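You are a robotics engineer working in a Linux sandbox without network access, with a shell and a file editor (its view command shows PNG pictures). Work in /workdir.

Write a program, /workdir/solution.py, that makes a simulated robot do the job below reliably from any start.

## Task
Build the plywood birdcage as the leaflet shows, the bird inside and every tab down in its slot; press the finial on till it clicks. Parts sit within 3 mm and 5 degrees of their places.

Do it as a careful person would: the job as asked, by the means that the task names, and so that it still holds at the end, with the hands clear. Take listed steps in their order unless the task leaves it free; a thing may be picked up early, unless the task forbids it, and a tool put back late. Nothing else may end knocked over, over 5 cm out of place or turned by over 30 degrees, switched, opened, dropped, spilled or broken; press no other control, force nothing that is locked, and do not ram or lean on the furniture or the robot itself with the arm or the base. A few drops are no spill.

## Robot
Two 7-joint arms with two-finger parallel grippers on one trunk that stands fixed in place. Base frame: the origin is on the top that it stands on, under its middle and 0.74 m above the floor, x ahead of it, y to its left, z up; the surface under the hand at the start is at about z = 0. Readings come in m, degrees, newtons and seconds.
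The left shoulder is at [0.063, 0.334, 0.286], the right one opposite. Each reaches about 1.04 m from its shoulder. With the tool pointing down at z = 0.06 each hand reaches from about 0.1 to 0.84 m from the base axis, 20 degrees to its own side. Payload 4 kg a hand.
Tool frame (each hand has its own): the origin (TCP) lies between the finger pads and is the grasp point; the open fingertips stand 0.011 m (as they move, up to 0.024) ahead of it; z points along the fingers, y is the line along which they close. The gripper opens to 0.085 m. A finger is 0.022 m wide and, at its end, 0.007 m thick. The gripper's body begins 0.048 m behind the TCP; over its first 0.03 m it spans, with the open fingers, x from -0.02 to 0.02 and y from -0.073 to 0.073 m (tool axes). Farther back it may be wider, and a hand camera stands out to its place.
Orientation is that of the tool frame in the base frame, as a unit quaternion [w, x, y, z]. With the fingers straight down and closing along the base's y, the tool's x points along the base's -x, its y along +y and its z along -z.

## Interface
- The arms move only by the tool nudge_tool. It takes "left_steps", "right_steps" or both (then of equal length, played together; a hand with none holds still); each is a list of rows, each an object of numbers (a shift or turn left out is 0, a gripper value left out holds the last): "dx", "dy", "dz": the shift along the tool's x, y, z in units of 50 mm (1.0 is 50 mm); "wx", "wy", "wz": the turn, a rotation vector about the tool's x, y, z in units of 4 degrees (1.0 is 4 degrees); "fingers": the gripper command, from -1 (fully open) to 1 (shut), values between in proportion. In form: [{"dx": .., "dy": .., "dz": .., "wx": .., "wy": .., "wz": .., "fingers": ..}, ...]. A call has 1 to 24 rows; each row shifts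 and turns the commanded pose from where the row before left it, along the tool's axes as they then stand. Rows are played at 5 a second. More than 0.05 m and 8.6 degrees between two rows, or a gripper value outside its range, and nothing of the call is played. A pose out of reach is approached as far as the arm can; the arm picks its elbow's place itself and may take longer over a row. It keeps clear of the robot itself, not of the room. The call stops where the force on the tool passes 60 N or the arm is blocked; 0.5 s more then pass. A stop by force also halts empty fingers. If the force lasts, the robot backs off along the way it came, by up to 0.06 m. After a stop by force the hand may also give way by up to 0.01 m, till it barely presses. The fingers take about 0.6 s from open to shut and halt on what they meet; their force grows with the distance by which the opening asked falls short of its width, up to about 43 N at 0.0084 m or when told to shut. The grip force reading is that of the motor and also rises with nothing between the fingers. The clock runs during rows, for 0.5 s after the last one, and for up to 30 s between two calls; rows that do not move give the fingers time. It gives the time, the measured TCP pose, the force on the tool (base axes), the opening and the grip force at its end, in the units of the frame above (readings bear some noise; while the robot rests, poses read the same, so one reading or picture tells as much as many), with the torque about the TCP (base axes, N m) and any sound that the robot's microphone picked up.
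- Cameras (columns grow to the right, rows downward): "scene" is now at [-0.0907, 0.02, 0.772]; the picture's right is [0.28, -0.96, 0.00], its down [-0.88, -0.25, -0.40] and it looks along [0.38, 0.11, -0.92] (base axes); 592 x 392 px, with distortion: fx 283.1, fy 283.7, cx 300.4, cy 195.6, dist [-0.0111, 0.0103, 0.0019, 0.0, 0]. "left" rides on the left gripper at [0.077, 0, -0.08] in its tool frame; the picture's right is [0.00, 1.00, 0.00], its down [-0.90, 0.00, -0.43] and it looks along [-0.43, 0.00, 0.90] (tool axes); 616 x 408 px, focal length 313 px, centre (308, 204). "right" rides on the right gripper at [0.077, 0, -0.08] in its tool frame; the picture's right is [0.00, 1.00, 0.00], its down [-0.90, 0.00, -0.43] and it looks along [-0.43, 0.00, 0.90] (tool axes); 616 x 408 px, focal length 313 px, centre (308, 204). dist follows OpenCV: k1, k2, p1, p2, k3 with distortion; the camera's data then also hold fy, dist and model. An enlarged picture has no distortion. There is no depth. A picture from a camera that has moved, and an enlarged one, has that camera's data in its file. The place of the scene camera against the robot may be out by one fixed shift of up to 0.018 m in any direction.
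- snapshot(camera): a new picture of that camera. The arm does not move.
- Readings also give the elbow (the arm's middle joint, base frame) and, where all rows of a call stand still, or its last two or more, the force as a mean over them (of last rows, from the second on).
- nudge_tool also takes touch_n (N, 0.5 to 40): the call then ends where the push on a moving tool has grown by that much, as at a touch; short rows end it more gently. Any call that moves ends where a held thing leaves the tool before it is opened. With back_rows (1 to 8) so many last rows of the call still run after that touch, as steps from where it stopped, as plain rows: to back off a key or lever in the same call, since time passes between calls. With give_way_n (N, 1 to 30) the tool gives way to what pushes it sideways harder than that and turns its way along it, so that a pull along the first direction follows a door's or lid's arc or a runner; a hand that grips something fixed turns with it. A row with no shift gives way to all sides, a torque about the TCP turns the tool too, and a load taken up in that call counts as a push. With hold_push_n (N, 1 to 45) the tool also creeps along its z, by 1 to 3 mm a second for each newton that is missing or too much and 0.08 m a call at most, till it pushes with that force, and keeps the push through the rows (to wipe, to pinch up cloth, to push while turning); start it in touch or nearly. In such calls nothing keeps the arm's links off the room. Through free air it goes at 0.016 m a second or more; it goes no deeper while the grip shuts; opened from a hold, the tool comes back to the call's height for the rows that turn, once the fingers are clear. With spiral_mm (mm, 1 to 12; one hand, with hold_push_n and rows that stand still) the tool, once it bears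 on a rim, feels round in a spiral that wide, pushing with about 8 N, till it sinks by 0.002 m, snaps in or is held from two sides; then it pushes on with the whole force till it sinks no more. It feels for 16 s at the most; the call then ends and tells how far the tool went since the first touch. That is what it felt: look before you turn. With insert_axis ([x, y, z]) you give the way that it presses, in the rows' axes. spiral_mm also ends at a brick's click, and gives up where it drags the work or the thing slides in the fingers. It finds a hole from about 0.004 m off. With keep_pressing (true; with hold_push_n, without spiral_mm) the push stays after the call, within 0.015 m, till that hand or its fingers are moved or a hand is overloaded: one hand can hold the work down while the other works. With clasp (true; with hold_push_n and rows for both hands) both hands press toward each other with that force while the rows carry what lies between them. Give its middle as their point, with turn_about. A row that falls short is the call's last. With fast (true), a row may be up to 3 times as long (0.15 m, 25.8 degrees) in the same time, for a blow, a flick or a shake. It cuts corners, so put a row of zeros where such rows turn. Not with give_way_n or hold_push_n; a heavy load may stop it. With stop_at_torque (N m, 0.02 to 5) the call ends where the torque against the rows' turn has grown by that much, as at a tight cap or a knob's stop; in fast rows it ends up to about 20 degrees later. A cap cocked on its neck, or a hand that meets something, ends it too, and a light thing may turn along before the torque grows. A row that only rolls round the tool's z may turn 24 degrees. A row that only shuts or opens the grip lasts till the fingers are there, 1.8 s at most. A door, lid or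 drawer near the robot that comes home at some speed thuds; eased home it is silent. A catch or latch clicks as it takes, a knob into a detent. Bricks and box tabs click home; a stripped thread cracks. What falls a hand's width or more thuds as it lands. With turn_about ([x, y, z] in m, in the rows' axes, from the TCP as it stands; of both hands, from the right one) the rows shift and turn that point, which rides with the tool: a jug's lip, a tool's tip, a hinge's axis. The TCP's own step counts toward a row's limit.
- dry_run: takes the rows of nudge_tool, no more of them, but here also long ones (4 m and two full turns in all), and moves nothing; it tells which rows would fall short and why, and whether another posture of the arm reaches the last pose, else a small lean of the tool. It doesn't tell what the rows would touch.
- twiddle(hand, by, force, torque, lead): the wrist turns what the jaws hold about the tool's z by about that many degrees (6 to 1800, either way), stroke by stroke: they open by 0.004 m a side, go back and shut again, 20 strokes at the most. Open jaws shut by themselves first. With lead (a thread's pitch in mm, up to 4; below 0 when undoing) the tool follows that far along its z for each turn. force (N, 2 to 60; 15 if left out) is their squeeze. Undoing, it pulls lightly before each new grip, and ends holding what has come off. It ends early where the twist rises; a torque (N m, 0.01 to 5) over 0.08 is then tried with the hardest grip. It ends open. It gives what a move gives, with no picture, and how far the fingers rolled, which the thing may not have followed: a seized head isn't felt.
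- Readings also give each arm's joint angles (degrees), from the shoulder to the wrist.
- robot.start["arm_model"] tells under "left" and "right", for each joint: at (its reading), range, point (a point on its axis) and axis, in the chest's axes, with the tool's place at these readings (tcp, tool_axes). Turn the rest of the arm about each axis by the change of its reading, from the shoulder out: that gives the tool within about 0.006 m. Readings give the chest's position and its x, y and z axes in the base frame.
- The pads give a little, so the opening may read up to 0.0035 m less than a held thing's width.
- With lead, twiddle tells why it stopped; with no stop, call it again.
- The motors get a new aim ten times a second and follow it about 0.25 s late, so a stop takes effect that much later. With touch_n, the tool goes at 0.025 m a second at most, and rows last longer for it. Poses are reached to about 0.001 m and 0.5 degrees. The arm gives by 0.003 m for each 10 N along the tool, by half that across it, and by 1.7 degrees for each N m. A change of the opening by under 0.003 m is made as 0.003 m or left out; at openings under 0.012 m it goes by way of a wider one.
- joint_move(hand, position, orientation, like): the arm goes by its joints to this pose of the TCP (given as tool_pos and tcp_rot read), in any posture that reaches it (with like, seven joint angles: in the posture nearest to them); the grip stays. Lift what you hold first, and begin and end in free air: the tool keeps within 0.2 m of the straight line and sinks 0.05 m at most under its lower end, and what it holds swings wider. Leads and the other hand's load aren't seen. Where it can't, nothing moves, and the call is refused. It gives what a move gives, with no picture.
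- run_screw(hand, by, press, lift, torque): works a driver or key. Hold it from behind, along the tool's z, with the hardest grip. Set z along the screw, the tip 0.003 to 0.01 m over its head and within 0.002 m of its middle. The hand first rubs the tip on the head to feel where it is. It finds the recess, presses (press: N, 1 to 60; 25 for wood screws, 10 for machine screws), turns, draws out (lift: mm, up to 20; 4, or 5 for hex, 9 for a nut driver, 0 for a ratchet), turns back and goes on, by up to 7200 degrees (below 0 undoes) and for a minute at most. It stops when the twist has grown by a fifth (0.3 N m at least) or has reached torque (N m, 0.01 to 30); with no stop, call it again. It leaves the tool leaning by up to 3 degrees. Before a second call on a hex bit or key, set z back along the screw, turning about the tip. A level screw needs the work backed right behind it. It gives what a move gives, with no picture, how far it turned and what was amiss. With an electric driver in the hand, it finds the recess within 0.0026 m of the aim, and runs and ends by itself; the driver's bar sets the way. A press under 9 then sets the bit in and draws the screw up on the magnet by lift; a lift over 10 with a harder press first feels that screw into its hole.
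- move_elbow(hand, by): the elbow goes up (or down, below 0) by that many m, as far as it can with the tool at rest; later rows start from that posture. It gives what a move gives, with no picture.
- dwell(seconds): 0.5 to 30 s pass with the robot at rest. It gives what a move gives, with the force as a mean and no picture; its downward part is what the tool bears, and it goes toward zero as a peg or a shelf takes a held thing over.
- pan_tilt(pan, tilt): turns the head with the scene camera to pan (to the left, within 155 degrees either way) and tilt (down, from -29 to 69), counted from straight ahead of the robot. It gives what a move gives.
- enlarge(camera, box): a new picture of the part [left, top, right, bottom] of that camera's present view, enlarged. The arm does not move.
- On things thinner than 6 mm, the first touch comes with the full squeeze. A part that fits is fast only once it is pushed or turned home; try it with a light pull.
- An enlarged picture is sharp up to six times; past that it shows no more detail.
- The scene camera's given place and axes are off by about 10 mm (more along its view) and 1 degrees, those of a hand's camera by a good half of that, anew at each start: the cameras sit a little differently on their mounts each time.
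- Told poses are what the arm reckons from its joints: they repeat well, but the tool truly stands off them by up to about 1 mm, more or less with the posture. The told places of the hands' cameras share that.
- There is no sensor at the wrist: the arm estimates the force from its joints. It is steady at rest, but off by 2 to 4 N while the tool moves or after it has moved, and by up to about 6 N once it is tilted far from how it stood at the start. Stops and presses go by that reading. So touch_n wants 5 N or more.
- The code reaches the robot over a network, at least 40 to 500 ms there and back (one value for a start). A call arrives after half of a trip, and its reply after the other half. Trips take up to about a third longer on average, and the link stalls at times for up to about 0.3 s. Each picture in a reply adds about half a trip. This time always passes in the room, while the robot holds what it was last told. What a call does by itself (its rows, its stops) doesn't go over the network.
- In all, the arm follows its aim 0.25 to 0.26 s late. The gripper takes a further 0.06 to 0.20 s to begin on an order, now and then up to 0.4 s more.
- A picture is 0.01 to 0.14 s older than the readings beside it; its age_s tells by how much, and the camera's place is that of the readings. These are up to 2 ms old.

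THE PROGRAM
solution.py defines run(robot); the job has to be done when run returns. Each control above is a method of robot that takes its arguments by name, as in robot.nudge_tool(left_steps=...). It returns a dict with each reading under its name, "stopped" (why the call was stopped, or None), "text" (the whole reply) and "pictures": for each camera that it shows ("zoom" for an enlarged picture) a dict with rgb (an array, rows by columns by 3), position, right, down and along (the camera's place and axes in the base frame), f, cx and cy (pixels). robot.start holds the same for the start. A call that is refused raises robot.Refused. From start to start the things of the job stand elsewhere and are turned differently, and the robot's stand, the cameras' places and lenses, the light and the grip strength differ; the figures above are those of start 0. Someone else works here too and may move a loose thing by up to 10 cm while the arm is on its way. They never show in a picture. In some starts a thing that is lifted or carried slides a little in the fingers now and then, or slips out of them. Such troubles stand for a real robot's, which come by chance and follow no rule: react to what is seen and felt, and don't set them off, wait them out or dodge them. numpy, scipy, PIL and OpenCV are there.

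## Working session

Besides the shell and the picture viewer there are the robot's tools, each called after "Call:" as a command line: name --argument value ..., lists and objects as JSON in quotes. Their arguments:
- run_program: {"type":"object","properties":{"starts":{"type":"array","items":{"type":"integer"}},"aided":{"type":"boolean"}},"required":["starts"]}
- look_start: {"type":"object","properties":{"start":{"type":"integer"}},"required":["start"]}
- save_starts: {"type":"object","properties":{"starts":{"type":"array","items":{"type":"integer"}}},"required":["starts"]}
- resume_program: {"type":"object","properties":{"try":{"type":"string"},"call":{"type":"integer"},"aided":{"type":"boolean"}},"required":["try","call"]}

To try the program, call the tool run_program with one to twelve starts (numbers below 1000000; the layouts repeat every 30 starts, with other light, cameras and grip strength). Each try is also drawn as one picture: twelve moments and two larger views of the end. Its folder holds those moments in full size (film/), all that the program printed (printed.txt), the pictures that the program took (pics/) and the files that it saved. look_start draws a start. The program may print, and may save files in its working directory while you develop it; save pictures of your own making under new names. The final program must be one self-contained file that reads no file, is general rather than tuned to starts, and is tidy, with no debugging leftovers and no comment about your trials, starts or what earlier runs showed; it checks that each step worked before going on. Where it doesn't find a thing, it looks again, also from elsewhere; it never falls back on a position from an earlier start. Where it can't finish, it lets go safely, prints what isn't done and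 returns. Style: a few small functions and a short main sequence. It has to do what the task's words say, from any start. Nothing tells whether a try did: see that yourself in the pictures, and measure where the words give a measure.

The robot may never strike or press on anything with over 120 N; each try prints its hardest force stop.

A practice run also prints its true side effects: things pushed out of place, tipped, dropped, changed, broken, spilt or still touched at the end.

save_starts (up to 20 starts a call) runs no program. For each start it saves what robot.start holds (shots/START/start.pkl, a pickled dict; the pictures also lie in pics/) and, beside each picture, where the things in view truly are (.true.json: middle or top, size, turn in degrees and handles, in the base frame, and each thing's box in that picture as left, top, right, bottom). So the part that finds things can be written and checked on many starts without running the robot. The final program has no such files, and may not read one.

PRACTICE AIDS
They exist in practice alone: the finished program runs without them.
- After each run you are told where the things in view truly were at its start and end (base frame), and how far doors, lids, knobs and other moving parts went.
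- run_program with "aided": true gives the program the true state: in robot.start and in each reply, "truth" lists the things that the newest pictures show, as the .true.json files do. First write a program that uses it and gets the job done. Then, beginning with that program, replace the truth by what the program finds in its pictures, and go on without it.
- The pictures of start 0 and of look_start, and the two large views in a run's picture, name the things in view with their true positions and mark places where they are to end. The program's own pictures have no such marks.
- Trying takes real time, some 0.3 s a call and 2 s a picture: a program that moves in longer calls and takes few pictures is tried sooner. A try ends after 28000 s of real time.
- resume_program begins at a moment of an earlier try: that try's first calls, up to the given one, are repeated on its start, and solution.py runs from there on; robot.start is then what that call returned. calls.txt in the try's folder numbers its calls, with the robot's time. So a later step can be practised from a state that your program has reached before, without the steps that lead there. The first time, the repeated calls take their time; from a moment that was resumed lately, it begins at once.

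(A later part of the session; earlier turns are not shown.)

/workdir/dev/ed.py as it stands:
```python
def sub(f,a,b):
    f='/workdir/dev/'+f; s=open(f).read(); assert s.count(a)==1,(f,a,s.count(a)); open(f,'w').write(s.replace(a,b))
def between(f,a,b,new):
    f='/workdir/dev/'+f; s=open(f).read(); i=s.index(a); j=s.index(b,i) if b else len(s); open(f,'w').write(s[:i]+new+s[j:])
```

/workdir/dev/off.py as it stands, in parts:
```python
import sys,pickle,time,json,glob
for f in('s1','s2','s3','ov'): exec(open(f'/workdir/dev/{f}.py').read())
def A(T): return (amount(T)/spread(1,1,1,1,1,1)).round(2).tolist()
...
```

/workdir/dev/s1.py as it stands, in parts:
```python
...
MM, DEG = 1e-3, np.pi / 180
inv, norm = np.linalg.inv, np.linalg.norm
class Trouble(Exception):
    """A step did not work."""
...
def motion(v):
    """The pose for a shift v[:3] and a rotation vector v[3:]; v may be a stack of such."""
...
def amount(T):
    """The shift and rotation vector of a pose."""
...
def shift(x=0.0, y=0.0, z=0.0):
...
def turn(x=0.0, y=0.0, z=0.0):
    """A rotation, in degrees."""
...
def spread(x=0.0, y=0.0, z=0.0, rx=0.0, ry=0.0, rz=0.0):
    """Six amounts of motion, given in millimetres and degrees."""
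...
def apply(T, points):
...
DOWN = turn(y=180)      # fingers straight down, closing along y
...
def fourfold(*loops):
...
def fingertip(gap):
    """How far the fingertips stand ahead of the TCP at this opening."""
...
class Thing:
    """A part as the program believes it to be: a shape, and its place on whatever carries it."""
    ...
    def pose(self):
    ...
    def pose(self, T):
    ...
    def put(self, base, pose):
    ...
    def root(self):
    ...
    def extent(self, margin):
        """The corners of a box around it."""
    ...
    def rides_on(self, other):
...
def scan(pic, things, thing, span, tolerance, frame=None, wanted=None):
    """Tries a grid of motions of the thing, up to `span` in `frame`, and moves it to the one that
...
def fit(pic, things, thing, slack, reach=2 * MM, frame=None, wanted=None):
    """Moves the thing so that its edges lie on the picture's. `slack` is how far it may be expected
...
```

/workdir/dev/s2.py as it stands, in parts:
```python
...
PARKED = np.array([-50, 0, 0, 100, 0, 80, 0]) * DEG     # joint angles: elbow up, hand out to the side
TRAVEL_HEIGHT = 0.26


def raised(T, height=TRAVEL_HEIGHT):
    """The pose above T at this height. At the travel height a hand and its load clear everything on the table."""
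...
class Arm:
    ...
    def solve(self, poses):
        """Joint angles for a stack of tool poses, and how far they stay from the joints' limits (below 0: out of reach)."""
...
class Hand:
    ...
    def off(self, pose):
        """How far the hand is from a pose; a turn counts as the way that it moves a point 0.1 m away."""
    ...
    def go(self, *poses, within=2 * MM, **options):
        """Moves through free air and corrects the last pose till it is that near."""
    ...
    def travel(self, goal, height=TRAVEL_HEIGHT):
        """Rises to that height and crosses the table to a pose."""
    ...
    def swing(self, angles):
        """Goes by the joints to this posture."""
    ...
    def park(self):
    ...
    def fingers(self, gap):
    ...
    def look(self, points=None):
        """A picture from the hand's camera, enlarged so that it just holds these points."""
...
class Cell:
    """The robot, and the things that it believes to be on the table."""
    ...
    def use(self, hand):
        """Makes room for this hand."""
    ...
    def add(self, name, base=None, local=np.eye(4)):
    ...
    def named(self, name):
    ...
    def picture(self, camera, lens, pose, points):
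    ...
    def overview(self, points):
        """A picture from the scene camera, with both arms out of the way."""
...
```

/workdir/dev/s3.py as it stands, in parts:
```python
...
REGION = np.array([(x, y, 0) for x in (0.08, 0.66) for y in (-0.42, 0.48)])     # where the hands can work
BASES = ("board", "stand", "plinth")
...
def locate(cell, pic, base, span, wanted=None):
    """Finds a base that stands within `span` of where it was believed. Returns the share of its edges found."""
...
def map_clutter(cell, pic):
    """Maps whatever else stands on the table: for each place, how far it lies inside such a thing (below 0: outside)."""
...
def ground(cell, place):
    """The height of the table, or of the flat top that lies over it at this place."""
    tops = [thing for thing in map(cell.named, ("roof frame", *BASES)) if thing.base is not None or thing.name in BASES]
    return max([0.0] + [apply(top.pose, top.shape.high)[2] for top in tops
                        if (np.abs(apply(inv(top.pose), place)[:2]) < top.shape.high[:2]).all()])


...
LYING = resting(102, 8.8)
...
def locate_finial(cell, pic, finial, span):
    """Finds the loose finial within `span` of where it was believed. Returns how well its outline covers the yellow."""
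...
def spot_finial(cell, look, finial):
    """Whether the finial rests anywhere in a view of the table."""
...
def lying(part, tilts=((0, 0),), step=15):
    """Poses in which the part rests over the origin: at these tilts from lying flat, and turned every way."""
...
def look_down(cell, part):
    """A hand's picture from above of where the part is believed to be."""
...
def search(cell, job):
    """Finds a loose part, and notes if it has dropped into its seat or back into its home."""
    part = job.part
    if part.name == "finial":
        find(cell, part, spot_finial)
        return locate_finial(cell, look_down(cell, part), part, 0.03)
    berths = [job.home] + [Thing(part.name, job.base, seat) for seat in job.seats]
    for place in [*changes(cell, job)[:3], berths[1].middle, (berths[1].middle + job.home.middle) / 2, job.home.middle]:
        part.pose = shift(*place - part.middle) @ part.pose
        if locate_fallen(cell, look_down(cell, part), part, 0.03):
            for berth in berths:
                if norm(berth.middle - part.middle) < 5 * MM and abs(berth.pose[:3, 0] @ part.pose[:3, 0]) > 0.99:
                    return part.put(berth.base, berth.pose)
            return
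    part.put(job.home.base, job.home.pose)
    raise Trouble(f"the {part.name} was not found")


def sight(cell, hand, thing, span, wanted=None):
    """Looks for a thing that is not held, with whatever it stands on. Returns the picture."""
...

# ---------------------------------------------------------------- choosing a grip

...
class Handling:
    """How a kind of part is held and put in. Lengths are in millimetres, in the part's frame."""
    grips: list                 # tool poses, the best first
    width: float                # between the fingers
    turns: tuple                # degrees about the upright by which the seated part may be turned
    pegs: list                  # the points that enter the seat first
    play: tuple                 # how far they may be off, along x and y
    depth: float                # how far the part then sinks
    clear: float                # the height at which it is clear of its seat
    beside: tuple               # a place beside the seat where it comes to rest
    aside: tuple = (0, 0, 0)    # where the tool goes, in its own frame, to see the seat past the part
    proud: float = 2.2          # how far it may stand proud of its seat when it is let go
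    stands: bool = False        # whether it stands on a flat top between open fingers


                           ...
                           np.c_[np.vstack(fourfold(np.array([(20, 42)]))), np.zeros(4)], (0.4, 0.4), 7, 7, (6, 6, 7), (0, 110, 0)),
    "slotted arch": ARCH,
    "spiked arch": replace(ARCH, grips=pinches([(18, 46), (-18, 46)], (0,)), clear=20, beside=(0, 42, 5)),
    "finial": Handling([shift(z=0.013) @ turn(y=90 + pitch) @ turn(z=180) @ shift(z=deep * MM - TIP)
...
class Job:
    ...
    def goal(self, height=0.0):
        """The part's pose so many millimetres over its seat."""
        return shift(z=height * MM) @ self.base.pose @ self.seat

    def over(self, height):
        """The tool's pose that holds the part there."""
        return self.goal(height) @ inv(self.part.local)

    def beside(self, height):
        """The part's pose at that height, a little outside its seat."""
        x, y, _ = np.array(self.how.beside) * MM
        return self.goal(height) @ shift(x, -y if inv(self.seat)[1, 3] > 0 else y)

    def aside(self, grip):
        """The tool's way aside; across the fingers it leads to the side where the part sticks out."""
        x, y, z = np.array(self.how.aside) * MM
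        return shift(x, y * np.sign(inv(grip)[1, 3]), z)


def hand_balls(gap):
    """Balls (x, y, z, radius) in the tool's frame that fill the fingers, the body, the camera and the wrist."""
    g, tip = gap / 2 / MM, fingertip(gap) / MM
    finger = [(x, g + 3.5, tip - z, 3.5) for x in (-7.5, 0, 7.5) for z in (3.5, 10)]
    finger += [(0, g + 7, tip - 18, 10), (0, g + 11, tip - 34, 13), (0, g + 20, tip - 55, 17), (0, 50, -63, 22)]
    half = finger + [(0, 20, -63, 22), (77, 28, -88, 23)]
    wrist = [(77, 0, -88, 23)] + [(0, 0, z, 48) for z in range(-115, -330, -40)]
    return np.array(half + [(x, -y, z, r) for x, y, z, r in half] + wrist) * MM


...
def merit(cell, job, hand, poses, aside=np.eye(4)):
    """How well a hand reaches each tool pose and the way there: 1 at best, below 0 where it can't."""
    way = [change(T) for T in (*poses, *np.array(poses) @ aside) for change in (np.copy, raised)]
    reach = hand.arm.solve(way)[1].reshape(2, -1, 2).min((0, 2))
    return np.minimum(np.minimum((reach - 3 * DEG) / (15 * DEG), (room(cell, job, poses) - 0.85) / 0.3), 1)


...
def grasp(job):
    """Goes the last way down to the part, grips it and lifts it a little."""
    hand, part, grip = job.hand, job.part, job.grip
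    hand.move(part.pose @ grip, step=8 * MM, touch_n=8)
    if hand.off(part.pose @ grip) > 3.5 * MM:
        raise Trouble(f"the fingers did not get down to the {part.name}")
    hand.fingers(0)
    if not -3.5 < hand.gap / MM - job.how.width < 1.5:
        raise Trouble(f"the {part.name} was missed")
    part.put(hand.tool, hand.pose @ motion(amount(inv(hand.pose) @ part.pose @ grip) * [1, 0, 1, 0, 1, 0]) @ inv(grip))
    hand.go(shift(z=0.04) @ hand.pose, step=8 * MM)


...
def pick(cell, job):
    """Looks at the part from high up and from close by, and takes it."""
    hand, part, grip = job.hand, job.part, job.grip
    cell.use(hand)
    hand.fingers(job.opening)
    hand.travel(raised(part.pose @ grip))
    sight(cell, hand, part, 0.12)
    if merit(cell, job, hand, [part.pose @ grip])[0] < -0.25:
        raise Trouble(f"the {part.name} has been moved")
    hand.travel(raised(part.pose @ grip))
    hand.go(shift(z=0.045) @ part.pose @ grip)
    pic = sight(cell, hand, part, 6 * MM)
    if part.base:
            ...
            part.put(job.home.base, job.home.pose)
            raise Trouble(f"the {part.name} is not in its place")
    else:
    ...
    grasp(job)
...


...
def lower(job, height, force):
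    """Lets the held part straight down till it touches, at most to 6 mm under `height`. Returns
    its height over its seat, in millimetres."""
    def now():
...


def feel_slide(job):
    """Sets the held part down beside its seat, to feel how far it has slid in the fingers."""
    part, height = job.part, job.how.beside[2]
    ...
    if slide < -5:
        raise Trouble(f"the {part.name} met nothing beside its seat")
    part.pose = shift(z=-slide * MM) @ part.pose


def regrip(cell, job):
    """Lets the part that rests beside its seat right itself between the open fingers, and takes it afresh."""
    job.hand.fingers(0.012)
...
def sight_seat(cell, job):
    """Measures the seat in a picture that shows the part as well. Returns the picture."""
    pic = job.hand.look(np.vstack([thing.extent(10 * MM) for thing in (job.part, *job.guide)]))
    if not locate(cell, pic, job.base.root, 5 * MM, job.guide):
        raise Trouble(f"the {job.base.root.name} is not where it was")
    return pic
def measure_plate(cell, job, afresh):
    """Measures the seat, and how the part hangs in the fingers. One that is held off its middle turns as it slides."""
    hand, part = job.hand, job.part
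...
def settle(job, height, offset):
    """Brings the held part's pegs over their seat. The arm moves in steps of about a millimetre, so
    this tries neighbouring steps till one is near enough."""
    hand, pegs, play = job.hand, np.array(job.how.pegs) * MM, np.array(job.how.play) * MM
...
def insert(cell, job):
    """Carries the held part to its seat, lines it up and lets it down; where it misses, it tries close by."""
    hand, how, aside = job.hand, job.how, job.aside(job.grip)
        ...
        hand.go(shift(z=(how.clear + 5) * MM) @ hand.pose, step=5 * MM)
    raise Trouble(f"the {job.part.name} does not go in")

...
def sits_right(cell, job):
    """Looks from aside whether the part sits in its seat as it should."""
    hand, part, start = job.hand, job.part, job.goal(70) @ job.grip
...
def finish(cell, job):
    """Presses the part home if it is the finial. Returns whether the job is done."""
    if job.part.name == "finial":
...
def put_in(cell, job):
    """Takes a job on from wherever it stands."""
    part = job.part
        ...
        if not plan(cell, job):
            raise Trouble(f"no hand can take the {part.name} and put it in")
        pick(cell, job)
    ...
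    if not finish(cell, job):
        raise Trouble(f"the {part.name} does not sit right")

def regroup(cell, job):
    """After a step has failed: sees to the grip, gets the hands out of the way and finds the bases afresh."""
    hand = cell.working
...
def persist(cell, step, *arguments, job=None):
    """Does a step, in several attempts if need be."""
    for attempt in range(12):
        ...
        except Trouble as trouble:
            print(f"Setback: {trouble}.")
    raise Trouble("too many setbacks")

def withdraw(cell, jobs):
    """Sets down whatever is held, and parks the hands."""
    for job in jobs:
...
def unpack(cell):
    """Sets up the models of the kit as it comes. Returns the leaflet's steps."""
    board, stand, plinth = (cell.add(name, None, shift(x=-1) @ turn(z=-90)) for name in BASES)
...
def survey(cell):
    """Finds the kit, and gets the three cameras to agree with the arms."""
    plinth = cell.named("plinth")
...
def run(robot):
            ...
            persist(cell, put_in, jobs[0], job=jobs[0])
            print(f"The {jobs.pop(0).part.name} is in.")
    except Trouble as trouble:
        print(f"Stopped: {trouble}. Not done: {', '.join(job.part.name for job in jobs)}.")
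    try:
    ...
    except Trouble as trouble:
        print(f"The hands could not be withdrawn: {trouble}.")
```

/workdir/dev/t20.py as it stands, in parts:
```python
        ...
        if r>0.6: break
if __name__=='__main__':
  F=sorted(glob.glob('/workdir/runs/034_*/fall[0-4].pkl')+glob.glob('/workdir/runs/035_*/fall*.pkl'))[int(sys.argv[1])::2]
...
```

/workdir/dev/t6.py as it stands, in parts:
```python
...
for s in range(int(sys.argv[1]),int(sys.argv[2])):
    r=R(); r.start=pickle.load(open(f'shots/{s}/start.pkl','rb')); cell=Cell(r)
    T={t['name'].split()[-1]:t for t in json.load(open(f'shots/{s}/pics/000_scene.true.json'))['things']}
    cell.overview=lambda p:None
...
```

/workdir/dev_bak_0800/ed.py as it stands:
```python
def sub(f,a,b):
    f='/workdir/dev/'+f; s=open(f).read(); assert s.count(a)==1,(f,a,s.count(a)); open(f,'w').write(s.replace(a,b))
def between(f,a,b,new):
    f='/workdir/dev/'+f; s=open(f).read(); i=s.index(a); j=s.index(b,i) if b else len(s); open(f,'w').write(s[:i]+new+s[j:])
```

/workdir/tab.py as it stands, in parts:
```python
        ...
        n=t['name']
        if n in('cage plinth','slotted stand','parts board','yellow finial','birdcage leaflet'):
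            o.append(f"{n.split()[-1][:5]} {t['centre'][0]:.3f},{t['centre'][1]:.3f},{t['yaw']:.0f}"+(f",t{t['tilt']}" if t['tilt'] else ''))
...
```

View /workdir/start0/pics/000_scene.png

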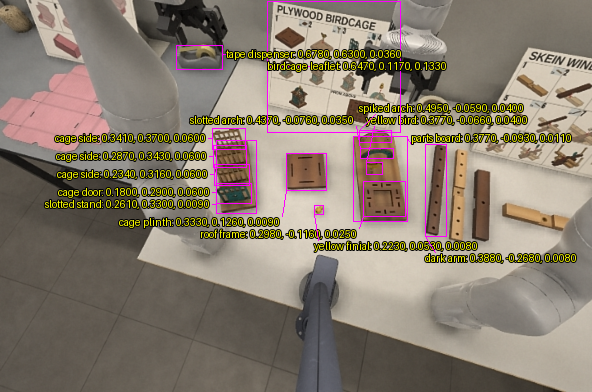

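```bash
cd /workdir/dev; cp -r ../dev ../dev_bak_0815 2>/dev/null; cat > /tmp/new3.py <<'EOF'
# ---------------------------------------------------------------- choosing a grip

@dataclass(eq=False)
class Handling:
    """How a kind of part is held and put in. Lengths are in millimetres, in the part's frame."""
    grips: list                 # tool poses, the best first
    width: float                # between the fingers
    turns: tuple = (0,)         # degrees about the upright by which the seated part may be turned
    pegs: list = ()             # the points that enter the seat first; with none, the part is just set down
    play: tuple = (0.4, 0.4)    # how far they may be off, along x and y
    depth: float = 0            # how far the part then sinks
    clear: float = 0            # the height at which it is clear of its seat
    beside: tuple = None        # a place beside the seat where it comes to rest
    aside: tuple = (0, 0, 0)    # where the tool goes, in its own frame, to see the seat past the part
    proud: float = 2.2          # how far it may stand proud of its seat when it is let go
    stands: bool = False        # whether it stands on a flat top between open fingers
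    spins: tuple = (0,)         # degrees about its axis by which the part may be taken to be turned
    gape: float = 14            # how much wider than the part the fingers open
    low: bool = False           # whether the part is pinched off the ground


def pinches(places, leans):
    """Grips across the faces of an upright part."""
    return [shift(x * MM, 0, z * MM) @ turn(y=lean) @ turn(z=flip) @ DOWN
            for lean in leans for x, z in places for flip in (0, 180)]


def off_ground(name, leans):
    """The handling of a lying part, with the fingers leaning toward its top and their corners at the ground."""
    frames, width, gape = FOOTHOLDS[name]
    grips = [frame @ shift(-0.011 * np.cos(lean * DEG) * np.clip(lean / 45, -1, 1), 0, 0.011 * abs(np.sin(lean * DEG)) + 0.002)
             @ turn(y=lean) @ turn(z=flip) @ DOWN @ shift(z=-fingertip(width * MM))
             for lean in leans for frame in frames for flip in (0, 180)]
    return replace(HANDLING[name], grips=grips, width=width, gape=gape, beside=None, aside=(0, 0, 0), proud=4, low=True)


WALL = Handling(pinches([(0, 87)], (0, 12, -12)) + pinches([(0, 87), (20, 87), (-20, 87)], (24, -24, 36, -36)),
                4, (0, 180), [(-21, 0, -13), (21, 0, -13)], (0.6, 0.45), 13, 13, (6, 6, 13), stands=True)
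ARCH = Handling(pinches([(0, 52)], (0, 12, -12)),
                4, (0, 180), [(-41.5, 0, -5), (41.5, 0, -5)], (0.6, 0.35), 5, 5, (0, 8, 5), stands=True)
HANDLING = {
    "bird": Handling(pinches([(0, 58)], (0, 12, -12)), 6, (0,), [(0, 0, -9)], (0.4, 0.4), 9, 9, (6, 6, 9)),
    "door": WALL,
    "side": WALL,
    "roof frame": Handling([turn(z=a) @ shift(0, 0.04, 0.0185) @ turn(z=flip) @ DOWN
                            for a in (0, 90, 180, 270) for flip in (0, 180)], 28, (0, 180),
                           np.c_[np.vstack(fourfold(np.array([(20, 42)]))), np.zeros(4)], (0.4, 0.4), 7, 7, (6, 6, 7), (0, 110, 0)),
    "slotted arch": ARCH,
    "spiked arch": replace(ARCH, grips=pinches([(18, 46), (-18, 46)], (0,)), clear=20, beside=(0, 42, 5)),
    "finial": Handling([shift(z=fingertip(0.018) + 0.001) @ DOWN], 18, range(0, 360, 30), [(0, 0, 0)], (0.4, 0.4), 9, 9,
                       proud=5, spins=range(0, 360, 30)),
}

# Where a lying part can be pinched: frames on the ground, with x toward its top; the width there; the fingers' gape.
FACES = [turn(z=a) @ turn(x=-90) @ turn(z=-90) for a in (0, 180)]
WALL_EDGES = [shift(z=z * MM) @ face @ shift(z=-0.002) for z in (75, 55) for face in FACES], 78, 7
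ARCH_BANDS = [turn(z=a) @ shift(0.0415 * np.cos(t * DEG), 0, 0.038 * np.sin(t * DEG)) @ turn(y=-t) @ face @ shift(z=-0.002)
              for t in (40,) for a in (0, 180) for face in FACES], 18.3, 8
FOOTHOLDS = {
    "bird": ([shift(z=0.016) @ face @ shift(z=-0.006) for face in FACES], 12, 12),
    "door": WALL_EDGES,
    "side": WALL_EDGES,
    "roof frame": ([turn(z=a) @ shift(y=0.04) for a in (0, 90, 180, 270)], 28, 12),
    "slotted arch": ARCH_BANDS,
    "spiked arch": ARCH_BANDS,
    "finial": ([inv(LYING)], 18, 14),
}
RAISING = {name: off_ground(name, (45, 55, 35)) for name in HANDLING} | {
    "bird": replace(off_ground("bird", (45, 55, 35)), turns=range(0, 360, 45)),
    "roof frame": replace(off_ground("roof frame", (0,)), pegs=()),
    "finial": replace(off_ground("finial", (45, 55, 35)), pegs=()),
}
LAYING = {name: replace(off_ground(name, (0, 20, -20, 45, -45)), pegs=(), turns=(0,)) for name in HANDLING}


@dataclass(eq=False)
class Job:
    """A part, the places on a base where it is to go, and the way chosen to put it there."""
    part: Thing
    base: Thing                 # None for the table
    places: list
    guide: list                 # the things by which the seat is sighted
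    how: Handling
    home: Thing                 # the part as it came
    before: Picture = None      # the table as the job began
    tried: list = field(default_factory=list)

    def __post_init__(self):
        self.seats = [Thing(self.part.name, self.base, T @ turn(z=a)) for T in self.places for a in self.how.turns]
        self.opening = (self.how.width + self.how.gape) * MM
        self.hand = self.grip = self.seat = self.origin = None

    @property
    def held(self):
        return self.hand is not None and self.part.base is self.hand.tool

    def goal(self, height=0.0):
        """The part's pose so many millimetres over its seat."""
        return shift(z=height * MM) @ self.seat.pose

    def over(self, height):
        """The tool's pose that holds the part there."""
        return self.goal(height) @ inv(self.part.local)

    def beside(self, height):
        """The part's pose at that height, a little outside its seat."""
        x, y, _ = np.array(self.how.beside) * MM
        return self.goal(height) @ shift(x, -y if inv(self.seat.local)[1, 3] > 0 else y)

    def aside(self, grip):
        """The tool's way aside; across the fingers it leads to the side where the part sticks out."""
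        x, y, z = np.array(self.how.aside) * MM
        return shift(x, y * np.sign(inv(grip)[1, 3]), z)


def hand_balls(gap):
    """Balls (x, y, z, radius) in the tool's frame that fill the fingers, the body, the camera and the wrist."""
    g, tip = gap / 2 / MM, fingertip(gap) / MM
    finger = [(x, g + 3.5, tip - z, 3.5) for x in (-7.5, 0, 7.5) for z in (3.5, 10)]
    finger += [(0, g + 7, tip - 18, 10), (0, g + 11, tip - 34, 13), (0, g + 20, tip - 55, 17), (0, 50, -63, 22)]
    half = finger + [(0, 20, -63, 22), (77, 28, -88, 23)]
    wrist = [(77, 0, -88, 23)] + [(0, 0, z, 48) for z in range(-115, -330, -40)]
    return np.array(half + [(x, -y, z, r) for x, y, z, r in half] + wrist) * MM


def from_kit(cell, part, points):
    """How far each point is from the robot's columns and from the kit, this part left out."""
    columns = [np.zeros(2)] + [hand.arm.point[1, :2] for hand in cell.hands]
    distance = np.min([norm(points[..., :2] - column, axis=-1) - 0.075 for column in columns], 0)
    for thing in cell.things[len(cell.hands):]:
        local, shape = apply(inv(thing.pose), points), thing.shape
        if thing.name in BASES:
            distance = np.minimum(distance, norm(local - local.clip(shape.low, shape.high), axis=-1))
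        elif thing is not part:
            distance = np.minimum(distance, shape.tree.query(local, distance_upper_bound=0.1)[0])
    return distance


def from_clutter(cell, points):
    """How far each point is from the clutter, which is taken to be no steeper than a leaning leaflet."""
    depth = cell.clutter(points[..., :2])
    return np.maximum(-depth, (points[..., 2] - 0.016 - 1.3 * depth) / np.hypot(1, 1.3))


def room(cell, part, poses, balls, clutter):
    """For each tool pose, the least distance of the balls from other things, in radii. The clutter
    is known only roughly, so it never counts for less than 0.9."""
    centres = np.array([apply(T, balls[:, :3]) for T in poses])
    ratio = np.minimum(centres[..., 2], from_kit(cell, part, centres)) / balls[:, 3]
    return np.minimum(ratio, np.maximum(0.9, from_clutter(cell, centres) / balls[:, 3]) if clutter else np.inf).min(1)


def merit(cell, job, hand, poses, aside=np.eye(4)):
    """How well a hand reaches each tool pose and the way there: 1 at best, below 0 where it can't."""
    rating = np.minimum((room(cell, job.part, poses, hand_balls(job.opening), job.how.low) - 0.85) / 0.3, 1)
    free = np.flatnonzero(rating > 0)
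    if len(free):
        way = [pose for T in np.array(poses)[free] for pose in (T, raised(T @ BACK), T @ aside, raised(T @ aside))]
        reach = hand.arm.solve(way)[1].reshape(-1, 4).min(1)
        rating[free] = np.minimum(rating[free], (reach - 3 * DEG) / (15 * DEG))
    return rating


def ratings(cell, job, poses):
    """For each hand, grip, pose and seat: how well the part can be taken from that pose to that seat."""
    table = np.zeros((len(cell.hands), len(job.how.grips), len(poses), len(job.seats)))
    for (h, hand), (k, grip) in product(enumerate(cell.hands), enumerate(job.how.grips)):
        taking = merit(cell, job, hand, np.array(poses) @ grip)
        if taking.max() > 0 and job.seats:
            placing = merit(cell, job, hand, [seat.pose @ grip for seat in job.seats], job.aside(grip))
            table[h, k] = np.minimum(taking[:, None], placing)
    return table


def plan(cell, job, least=0.0):
    """Chooses the hand, the grip and the seat. Returns whether there is any choice that will do."""
    def appeal(choice):
        h, k, p, s = choice
        way = amount(inv(poses[p]) @ job.seats[s].pose)
        return (table[h, k, p, s] + 0.1 * (cell.hands[h] is cell.working) - 0.1 * np.sqrt(k) - norm(way[:3])
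                - 0.03 * norm(way[3:]) - 0.15 * job.tried.count((job.how, h, k, p)))
    poses = [job.part.pose @ turn(z=a) for a in job.how.spins]
    table = ratings(cell, job, poses)
    if (table > least).any():
        h, k, p, s = max(zip(*np.nonzero(table > least)), key=appeal)
        job.hand, job.grip, job.part.pose, job.seat = cell.hands[h], job.how.grips[k], poses[p], job.seats[s]
        job.tried.append((job.how, h, k, p))
    return (table > least).any()


def spare_places(cell, job, rests):
    """Poses on the bare table, near the part and in one of these rests, from which the job can be done with ease."""
    part, spots = job.part, np.array(list(product(np.arange(0.17, 0.58, 0.04), np.arange(-0.32, 0.33, 0.04), [0.01])))
    need = norm(part.shape.high - part.shape.low) / 2 + 0.012
    spots = spots[np.minimum(from_kit(cell, part, spots), from_clutter(cell, spots)) > need]
    poses = [shift(x, y) @ rest for x, y, _ in sorted(spots, key=lambda spot: norm(spot - part.middle))[:12] for rest in rests]
    return [T for T, rating in zip(poses, ratings(cell, job, poses).max((0, 1, 3), initial=0)) if rating > 0.5] if poses else []


def next_move(cell, job):
    """Plans the job or, for a lying part, a move toward it. The finial is stood up on the table and
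    any other part in its home; where there is no room for that grip, it is first laid elsewhere."""
    part = job.part
    if plan(cell, job):
        return job
    if part.name == "finial":
        raising = replace(job, base=None, places=spare_places(cell, job, [shift(z=0.008)]), how=RAISING[part.name])
    else:
        raising = replace(job, base=job.home.base, places=[job.home.local], guide=[job.home.base], how=RAISING[part.name])
    if part.base is None and plan(cell, raising, 0.2):
        return raising
    laying = replace(job, base=None, places=spare_places(cell, raising, lying(part, step=30)), how=LAYING[part.name])
    if part.base is None and plan(cell, laying):
        return laying
    raise Trouble(f"no hand can take the {part.name}")


# ---------------------------------------------------------------- handling the parts

def grasp(job):
    """Goes the last way to the part, grips it and lifts it a little."""
    hand, part, grip = job.hand, job.part, job.grip
    hand.move(part.pose @ grip, step=8 * MM, touch_n=8)
    if hand.off(part.pose @ grip) > 3.5 * MM:
        raise Trouble(f"the fingers did not get down to the {part.name}")
    if job.how.low:
        hand.move(shift(z=-0.004) @ hand.pose, step=2 * MM, touch_n=6)
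    hand.fingers(0)
    if not -3.5 < hand.gap / MM - job.how.width < 1.5 + 0.1 * job.how.width:
        raise Trouble(f"the {part.name} was missed")
    part.put(hand.tool, hand.pose @ motion(amount(inv(hand.pose) @ part.pose @ grip) * [1, 0, 1, 0, 1, 0]) @ inv(grip))
    hand.go(shift(z=0.03) @ hand.pose, step=8 * MM)


def pick(cell, job):
    """Looks at the part, and at its base from high up and from close by, and takes it."""
    hand, part, grip = job.hand, job.part, job.grip
    others = [thing for thing in cell.things if thing.rides_on(part.root) and thing is not part]
    cell.use(hand)
    hand.fingers(job.opening)
    if part.base:
        hand.travel(raised(part.pose @ grip @ BACK))
        sight(cell, hand, part, 0.12, others)
        if merit(cell, job, hand, [part.pose @ grip])[0] < -0.25:
            raise Trouble(f"the {part.name} has been moved")
    hand.travel(raised(part.pose @ grip @ BACK))
    hand.go(part.pose @ grip @ BACK, touch_n=None if part.base else 10)
    pic = sight(cell, hand, part, 6 * MM, others)
    if part.base:
        scan(pic, cell.things, part, spread(5, 5, rz=5) if part.name == "roof frame" else spread(rx=3, ry=2), 0.8 * MM)
        if fit(pic, cell.things, part, spread(0.5, 0.5, 0.3, 0.5, 0.5, 0.5), 1.5 * MM) < 0.4:
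            part.put(None, part.pose)
            raise Trouble(f"the {part.name} is not in its place")
    job.origin = Thing(part.name, part.base, part.local)
    hand.go(part.pose @ grip @ shift(z=-0.04), within=1.2 * MM)
    grasp(job)


def carry(cell, job, goal):
    """Takes the held part to over a tool pose, no higher than it has to."""
    hand, load = job.hand, apply(job.part.local, job.part.shape.point[::15])
    balls = np.vstack([hand_balls(hand.gap), np.c_[load, np.zeros(len(load))]]) + (0, 0, 0, 0.025)
    cell.use(hand)
    direct = hand.way(hand.pose, goal)
    for height in np.linspace(0.04, TRAVEL_HEIGHT, 12):
        way = [raised(T, height) for T in direct]
        if room(cell, job.part, way, balls, True).min() > 1:
            break
    hand.go(*way, within=4 * MM)


def let_go(job, seat):
    job.hand.fingers(job.opening)
    job.part.put(seat.base, seat.pose)
    job.hand.go(job.hand.pose @ BACK, step=0.02)


def set_down(cell, job, seat):
    """Carries the held part to a place, lowers it till it or the fingers touch, and lets go."""
    hand, goal = job.hand, seat.pose @ inv(job.part.local)
    carry(cell, job, shift(z=0.025) @ goal)
    hand.go(shift(z=0.025) @ goal, step=0.02, touch_n=10)
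    hand.move(shift(z=-0.004) @ goal, step=2.5 * MM, touch_n=7)
    let_go(job, seat)


def lower(job, height, force):
    """Lets the held part straight down till it touches, at most to 6 mm under `height`. Returns
    its height over its seat, in millimetres."""
    def now():
        return (job.part.pose - job.goal())[2, 3] / MM
    job.hand.move(shift(z=(height - 6 - now()) * MM) @ job.hand.pose, step=2.5 * MM, touch_n=force)
    return now()


def feel_slide(job):
    """Sets the held part down beside its seat, to feel how far it has slid in the fingers."""
    part, height = job.part, job.how.beside[2]
    job.hand.go(job.beside(job.how.clear + 28) @ inv(part.local), step=0.02, touch_n=10)
    slide = lower(job, height, 7) - height - 0.5
    if slide < -5:
        raise Trouble(f"the {part.name} met nothing beside its seat")
    part.pose = shift(z=-slide * MM) @ part.pose


def regrip(cell, job):
    """Lets the part that rests beside its seat right itself between the open fingers, and takes it afresh."""
    job.hand.fingers(0.012)
    job.part.put(job.base, job.beside(job.how.beside[2]))
    scan(job.hand.look(job.part.extent(15 * MM)), cell.things, job.part, spread(x=4), 0.4 * MM)
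    grasp(job)


def sight_seat(cell, job):
    """Measures the seat in a picture that shows the part as well. Returns the picture."""
    pic = job.hand.look(np.vstack([thing.extent(10 * MM) for thing in (job.part, *job.guide)]))
    if not locate(cell, pic, job.base.root, 5 * MM, job.guide):
        raise Trouble(f"the {job.base.root.name} is not where it was")
    return pic


def measure_plate(cell, job, afresh):
    """Measures the seat, and how the part hangs in the fingers. One that is held off its middle turns as it slides."""
    hand, part = job.hand, job.part
    feel_slide(job)
    lopsided = abs(apply(job.grip, np.array([0, 0, 0.012]))[0]) > 3 * MM
    if job.how.stands and (afresh or lopsided and norm((part.local @ job.grip)[:3, 3]) > 2.2 * MM):
        regrip(cell, job)
        feel_slide(job)
    hand.go(shift(z=0.012) @ hand.pose, job.over(job.how.clear + 12) @ job.aside(job.grip), step=0.02)
    pic, frame = sight_seat(cell, job), shift(*(hand.pose - part.pose)[:3, 3]) @ part.pose
    if job.how.stands:      # seen on edge, it shows only how it sits across the fingers
        fit(pic, cell.things, part, spread(y=0.2, rx=0.2, rz=0.2), 0.8 * MM, frame)
    else:
        scan(pic, cell.things, part, spread(3, ry=3), 0.4 * MM, frame)
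        fit(pic, cell.things, part, spread(0.5, 0.2, 0.05, 0.2, 0.5, 0.2), 0.8 * MM, frame)


def measure_raised(cell, job, afresh):
    """Measures the seat, and how a part that was pinched off the ground hangs in the fingers."""
    job.hand.go(job.over(job.how.clear + 25), step=0.02, touch_n=10)
    pic, frame = sight_seat(cell, job), job.hand.pose @ shift(z=fingertip(job.hand.gap))
    scan(pic, cell.things, job.part, spread(8, 0, 8, ry=10), 1.2 * MM, frame)
    for reach in (3 * MM, 1 * MM):
        fit(pic, cell.things, job.part, spread(2, 0.5, 2, 2, 2, 2), reach, frame)


def measure_finial(cell, job, afresh):
    """Measures the spike, and how far the finial has slid down in the fingers."""
    job.hand.go(job.over(36), step=0.02, touch_n=10)
    pic = sight_seat(cell, job)
    fit(pic, cell.things, job.base, spread(0.2, 0.1), 1 * MM)
    scan(pic, cell.things, job.part, spread(z=11), 0.5 * MM)


def settle(job, height, offset):
    """Brings the held part's pegs over their seat. The arm moves in steps of about a millimetre, so
    this tries neighbouring steps till one is near enough."""
    hand, pegs, play = job.hand, np.array(job.how.pegs) * MM, np.array(job.how.play) * MM
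    goal = job.goal(height) @ shift(*np.array(offset) * MM)
    for k in range(14):
        error = inv(goal) @ job.part.pose
        miss, twist = apply(error, pegs) - pegs, amount(error)[3:]
        if (np.abs(miss[:, :2]) < play * (1 + 0.12 * k)).all() and abs(miss[:, 2].mean()) < 1.2 * MM and norm(twist) < 0.8 * DEG:
            return
        back = np.r_[-miss.mean(0), -twist * (np.abs(twist) > 0.3 * DEG)]
        if norm(back[:3]) < 1.2 * MM:
            back[:3] = 0.7 * back[:3] + np.r_[0.6 * play * (np.cos(2.4 * k), np.sin(2.4 * k)), 0]
        about = goal @ shift(*pegs.mean(0) + miss.mean(0))
        if hand.move(about @ motion(back) @ inv(about) @ hand.pose, step=5 * MM, touch_n=6):
            return


def insert(cell, job):
    """Carries the held part to its seat, lines it up and lets it down; where it misses, it tries close by."""
    hand, how, before = job.hand, job.how, job.goal()
    measure = measure_raised if how.low else measure_plate if how.beside else measure_finial
    carry(cell, job, job.over(how.clear + 40) @ job.aside(job.grip))
    if not how.low:
        sight(cell, hand, job.base, 0.12)
    if norm((job.goal() - before)[:3, 3]) > 0.01:
        carry(cell, job, job.over(how.clear + 40) @ job.aside(job.grip))
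    for k, offset in enumerate([(0, 0), (0, 0), (0, 0), (0, 1), (0, -1), (1.2, 0), (-1.2, 0), (2.2, 0), (-2.2, 0)]):
        measure(cell, job, afresh=k in (2, 5))
        hand.go(job.over(how.clear + 8), step=0.02)
        for height in sorted({how.clear, how.depth}, reverse=True):
            settle(job, height + 4, offset)
        if any(lower(job, 0, force) < how.proud for force in (7, 12)):
            return let_go(job, job.seat)
        hand.go(shift(z=(how.clear + 5) * MM) @ hand.pose, step=5 * MM)
    set_down(cell, job, job.origin)
    raise Trouble(f"the {job.part.name} does not go in")


def press(cell, job):
    """Presses the finial down with the shut fingertips till it clicks."""
    hand, above = job.hand, job.goal(42) @ job.grip
    for force in (15, 22, 30):
        if not cell.clicked:
            hand.go(above, step=0.02, touch_n=10)
            hand.fingers(0)
            hand.move(shift(z=-0.022) @ above, step=2.5 * MM, touch_n=force)
            hand.go(above, step=0.02)
    hand.fingers(job.opening)


def sits_right(cell, job):
    """Looks from aside whether the part sits in its seat as it should."""
    hand, part, start = job.hand, job.part, job.goal(70) @ job.grip
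    views = [start @ shift(y=y) for y in (-0.07, 0.07)]
    hand.go(start, views[hand.arm.solve(views)[1].argmax()])
    pic, part.pose = hand.look(np.vstack([job.base.extent(8 * MM), part.extent(12 * MM)])), job.goal()
    locate(cell, pic, part.root, 4 * MM, [t for t in cell.things if t.rides_on(job.base) and t is not part])
    scan(pic, cell.things, part, spread(z=job.how.depth), 0.5 * MM)
    share = fit(pic, cell.things, part, spread(0.3, 0.2, 1, 0.7, 0.7, 3 if part.name == "bird" else 0.3), 1.5 * MM)
    error = amount(inv(job.goal()) @ part.pose)
    seated = share > 0.35 and abs(error[2]) < 2 * MM and norm(error[3:]) < 3.5 * DEG
    if seated:
        part.pose = job.goal()
    return seated


def finish(cell, job):
    """Presses the part home if it is the finial. Returns whether the job is done."""
    if job.part.name == "finial":
        press(cell, job)
    return sits_right(cell, job) and (cell.clicked or job.part.name != "finial")


def put_in(cell, job):
    """Takes a job on from wherever it stands."""
    part = job.part
    job.before = job.before or cell.overview(REGION)
    if part.base is None:
        search(cell, job)
    if part.base is job.base:
        cell.use(job.hand)
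        job.hand.travel(raised(job.goal() @ job.grip @ job.aside(job.grip)))
        sight(cell, job.hand, job.base, 0.12)
        if finish(cell, job):
            return
    for _ in range(4):
        if not (cell.move and cell.move.held):
            cell.move, cell.clicked = next_move(cell, job), False
            pick(cell, cell.move)
        if len(cell.move.how.pegs):
            insert(cell, cell.move)
        else:
            set_down(cell, cell.move, cell.move.seat)
        if cell.move is job:
            break
    if cell.move is not job or not finish(cell, job):
        raise Trouble(f"the {part.name} does not sit right")


def regroup(cell):
    """After a step has failed: sees to the grip, gets the hands out of the way and finds the bases afresh."""
    hand, move = cell.working, cell.move
    if move and move.held:
        move.hand.fingers(0)
        if move.hand.gap < 0.8 * MM:
            below = [seat for seat in (move.seat, move.origin) if norm((seat.pose - move.part.pose)[:2, 3]) < 0.01]
            move.part.put(*((below[0].base, below[0].pose) if below else (None, move.part.pose)))
    if move and not move.held and hand is move.hand:
        hand.fingers(max(hand.gap, move.opening))
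        hand.move(hand.pose @ BACK, step=0.02)
    hand.go(raised(hand.pose), step=0.02)
    pic = cell.overview(REGION)
    for name in BASES:
        locate(cell, pic, cell.named(name), 0.12)


def persist(cell, step, *arguments):
    """Does a step, in several attempts if need be."""
    for attempt in range(15):
        try:
            if attempt:
                regroup(cell)
            return step(cell, *arguments)
        except Trouble as trouble:
            print(f"Setback: {trouble}.")
    raise Trouble("too many setbacks")


def withdraw(cell):
    """Sets down whatever is held, and parks the hands."""
    if cell.move and cell.move.held:
        set_down(cell, cell.move, cell.move.origin)
    for hand in cell.hands:
        hand.park()


# ---------------------------------------------------------------- the job

def unpack(cell):
    """Sets up the models of the kit as it comes. Returns the leaflet's steps."""
    def step(part, base, seat, guide):
        return Job(part, base, [seat], guide, HANDLING[part.name], Thing(part.name, part.base, part.local))
    board, stand, plinth = (cell.add(name, None, shift(x=-1) @ turn(z=-90)) for name in BASES)
    walls = [cell.add("side" if k else "door", stand, shift(0, -0.09 + 0.06 * k, 0.018)) for k in range(4)]
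    bird, roof, slotted, spiked = (cell.add(name, board, shift(*np.array(place) * MM)) for name, place in (
        ("bird", (-25, 7.5, 14)), ("roof frame", (0, -82.5, 22)),
        ("slotted arch", (0, 62.5, 14)), ("spiked arch", (0, 122.5, 14))))
    return [step(bird, plinth, shift(z=0.018), [plinth]),
            *(step(wall, plinth, turn(z=a) @ shift(0, -0.042, 0.018), [plinth]) for wall, a in zip(walls, (0, 90, 270, 180))),
            step(roof, plinth, shift(z=0.108), walls),
            step(slotted, roof, shift(z=0.006), [roof]),
            step(spiked, roof, shift(z=0.006) @ turn(z=90), [roof]),
            step(cell.add("finial", None, shift(x=-1)), spiked, shift(z=0.048), [roof, slotted, spiked])]


def survey(cell):
    """Finds the kit, and gets the three cameras to agree with the arms."""
    plinth = cell.named("plinth")
    for hand in cell.hands:
        persist(cell, lambda _: hand.swing(PARKED))
    for name in BASES:
        persist(cell, find, cell.named(name), spot_base)
    for hand in cell.hands:
        persist(cell, calibrate, hand, plinth)
    persist(cell, align_overview, plinth)
    map_clutter(cell, cell.overview(REGION))
    spot_finial(cell, cell.overview, cell.named("finial"))


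def run(robot):
    cell = Cell(robot)
    jobs = unpack(cell)
    try:
        survey(cell)
        while jobs:
            persist(cell, put_in, jobs[0])
            print(f"The {jobs.pop(0).part.name} is in.")
    except Trouble as trouble:
        print(f"Stopped: {trouble}. Not done: {', '.join(job.part.name for job in jobs)}.")
    try:
        withdraw(cell)
    except Trouble as trouble:
        print(f"The hands could not be withdrawn: {trouble}.")
EOF
python3 - <<'EOF'
exec(open('/workdir/dev/ed.py').read())
between('s3.py','# ---------------------------------------------------------------- choosing a grip',None,open('/tmp/new3.py').read())
sub('s2.py','TRAVEL_HEIGHT = 0.26\n','TRAVEL_HEIGHT = 0.26\nBACK = shift(z=-0.045)      # takes the open fingers clear of a part\n')
sub('s3.py','''        return locate_finial(cell, look_down(cell, part), part, 0.03)
    berths = [job.home] + [Thing(part.name, job.base, seat) for seat in job.seats]
''','''        if not locate_finial(cell, look_down(cell, part), part, 0.03):
            raise Trouble("the finial is not where it was")
        return
    berths = [job.home, *job.seats]
''')
sub('s3.py','''    hand.go(part.pose @ grip @ BACK, touch_n=None if part.base else 10)
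''','''    hand.go(part.pose @ grip @ BACK, **({} if part.base else {"touch_n": 10}))
''')
EOF
cat > t5.py <<'EOF'
# planner on the true layouts
import sys,pickle,time,json,glob; sys.path.insert(0,'dev')
for f in('s1','s2','s3','ov'): exec(open(f'dev/{f}.py').read())
class R: pass
def setup(s):
    r=R(); r.start=pickle.load(open(f'shots/{s}/start.pkl','rb')); cell=Cell(r)
    L=json.load(open(f'shots/{s}/pics/000_scene.true.json'))['things']
    T={t['name'].split()[-1]:t for t in L}
    T['leaflet']=[t for t in L if t['name']=='birdcage leaflet'][0]
    jobs=unpack(cell)
    for n in BASES: t=T[n]; y=t['yaw']; cell.named(n).pose=shift(*t['centre'][:2])@turn(z=(y+45)%90-135 if n=='plinth' else y)
    ax=np.arange(0,.75,.003),np.arange(-.5,.55,.003); x,y=np.meshgrid(*ax,indexing='ij'); L=shift(*T['leaflet']['centre'][:2])@turn(z=T['leaflet']['yaw']+90)
    l=apply(inv(L),np.dstack([x,y,0*x])); d=np.minimum(l[...,0]+.096,.18-abs(l[...,1])); cell.clutter=RegularGridInterpolator(ax,d,bounds_error=False,fill_value=-1)
    return cell,jobs,T
def tag(cell,job):
    try: m=next_move(cell,job)
    except Trouble: return 'X'
    return (m.hand.side[0] if m.how is RAISING[job.part.name] else 'D' if m is job else '+')
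if __name__=='__main__':
  for s in range(int(sys.argv[1]),int(sys.argv[2])):
    cell,jobs,T=setup(s); o=[]; t0=time.time()
    for job in jobs[:8]:
        if plan(cell,job):
            h,g=job.hand,job.grip; cell.working=h
            o.append('%s%d(%.1f,%.1f)'%(h.side[0],job.tried[0][2],merit(cell,job,h,[job.part.pose@g])[0],merit(cell,job,h,[job.goal()@g],job.aside(g))[0]))
        else: o.append('NONE'); job.seat=job.seats[0]
        job.part.put(job.base,job.goal())
    job=jobs[8]; p=np.array(T['finial']['centre']); f=''
    for yaw in range(0,360,45):
        job.part.pose=shift(*p[:2],ground(cell,p))@turn(z=yaw)@LYING; job.tried.clear(); f+=tag(cell,job)
    print(s,*o,f,round(time.time()-t0,1),flush=True)
EOF
cd /workdir; timeout 500 python3 dev/t5.py 0 2
```

```text
0 r4(0.8,1.0) r3(1.0,1.0) r2(0.8,1.0) l8(0.9,1.0) l8(1.0,0.9) l0(0.6,0.5) l0(1.0,0.9) l0(1.0,0.8) XXXrXlll 17.8
1 l0(1.0,0.6) r0(0.8,0.8) r0(0.7,0.8) r2(0.9,1.0) r2(1.0,1.0) l0(1.0,0.8) l4(0.9,1.0) r0(0.3,1.0) r+rr+l+r 21.9
```

```bash
cd /workdir; cat > dev/t21.py <<'EOF'
__name__='x'; exec(open('dev/t5.py').read())
cell,jobs,T=setup(int(sys.argv[1]))
for job in jobs[:8]: job.seat=job.seats[0]; job.part.put(job.base,job.goal())
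job=jobs[8]; p=np.array(T['finial']['centre']); print(p, cell.named('plinth').pose[:2,3])
for yaw in (0,45,90,180):
    part=job.part; part.pose=shift(*p[:2],ground(cell,p))@turn(z=yaw)@LYING
    raising = replace(job, base=None, places=spare_places(cell, job, [shift(z=0.008)]), how=RAISING[part.name])
    laying = replace(job, base=None, places=spare_places(cell, raising, lying(part, step=30)), how=LAYING[part.name])
    print(yaw,len(raising.places),len(laying.places))
    for m in (raising,laying):
        P=[part.pose@g for g in m.how.grips]
        print(' room',room(cell,part,P,hand_balls(m.opening),True).round(1),[h.arm.solve(P)[1].round(1) for h in cell.hands])
        print(' ',ratings(cell,m,[part.pose]).max((2,3),initial=0).round(1))
EOF
python3 dev/t21.py 0
```

```text
[0.223 0.053 0.008] [0.333 0.126]
0 1 0
 room [0.2 0.2 0.5 0.  0.2 0.1] [array([0.2, 0.5, 0.2, 0.6, 0.2, 0.4]), array([0.4, 0.5, 0.3, 0.5, 0.4, 0.4])]
  [[0. 0. 0. 0. 0. 0.]
 [0. 0. 0. 0. 0. 0.]]
 room [ 1.6  0.2  0.8  0.1  1.   1.   0.2  0.2 -0.4 -0.4] [array([0. , 0. , 0.2, 0.2, 0. , 0. , 0.2, 0.5, 0.1, 0.1]), array([0.1, 0.1, 0.3, 0.3, 0.1, 0.1, 0.4, 0.5, 0.3, 0.2])]
  [[0. 0. 0. 0. 0. 0. 0. 0. 0. 0.]
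 [0. 0. 0. 0. 0. 0. 0. 0. 0. 0.]]
45 1 0
 room [0.1 0.1 0.  0.  0.2 0. ] [array([ 0. ,  0.3, -0.1,  0.4,  0.1,  0.2]), array([0.1, 0.4, 0.1, 0.1, 0.1, 0.5])]
  [[0. 0. 0. 0. 0. 0.]
 [0. 0. 0. 0. 0. 0.]]
 room [1.6 0.1 0.9 0.1 1.5 1.5 0.1 0.1 0.9 0.9] [array([0. , 0. , 0.1, 0.1, 0.2, 0.2, 0. , 0.3, 0.4, 0.2]), array([ 0.1,  0.1,  0.1,  0.4, -0. , -0. ,  0.1,  0.4, -0.1, -0.1])]
  [[0. 0. 0. 0. 0. 0. 0. 0. 0. 0.]
 [0. 0. 0. 0. 0. 0. 0. 0. 0. 0.]]
90 1 0
 room [0.9 0.9 0.9 0.5 1.  1. ] [array([-0.2, -0.2, -0.2, -0.2, -0.2, -0.2]), array([0.1, 0.4, 0.1, 0.1, 0.1, 0.5])]
  [[0. 0. 0. 0. 0. 0.]
 [0. 0. 0. 0. 0. 0.]]
 room [1.4 1.  1.2 1.2 1.9 1.8 0.9 0.9 0.9 2.1] [array([ 0. ,  0. , -0.1, -0. ,  0.3,  0.2, -0.2, -0.2,  0.5,  0.1]), array([ 0.1,  0.1,  0.2,  0.4, -0. , -0. ,  0.1,  0.4, -0. , -0. ])]
  [[0. 0. 0. 0. 0. 0. 0. 0. 0. 0.]
 [0. 0. 0. 0. 0. 0. 0. 0. 0. 0.]]
180 1 0
 room [-0.4 -0.4 -0.4 -0.4 -0.2 -0.2] [array([ 0.1,  0.1,  0.1,  0.2, -0.1,  0.1]), array([0.2, 0.3, 0.1, 0.4, 0.2, 0.2])]
  [[0. 0. 0. 0. 0. 0.]
 [0. 0. 0. 0. 0. 0.]]
 room [ 0.2  1.6  1.   1.   0.1  0.8 -0.4 -0.4  0.2  0.2] [array([0. , 0. , 0. , 0. , 0.2, 0.2, 0.1, 0.1, 0.5, 0.2]), array([0.1, 0.1, 0.1, 0.1, 0.3, 0.3, 0.2, 0.3, 0.5, 0.4])]
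  [[0. 0. 0. 0. 0. 0. 0. 0. 0. 0.]
 [0. 0. 0. 0. 0. 0. 0. 0. 0. 0.]]
```

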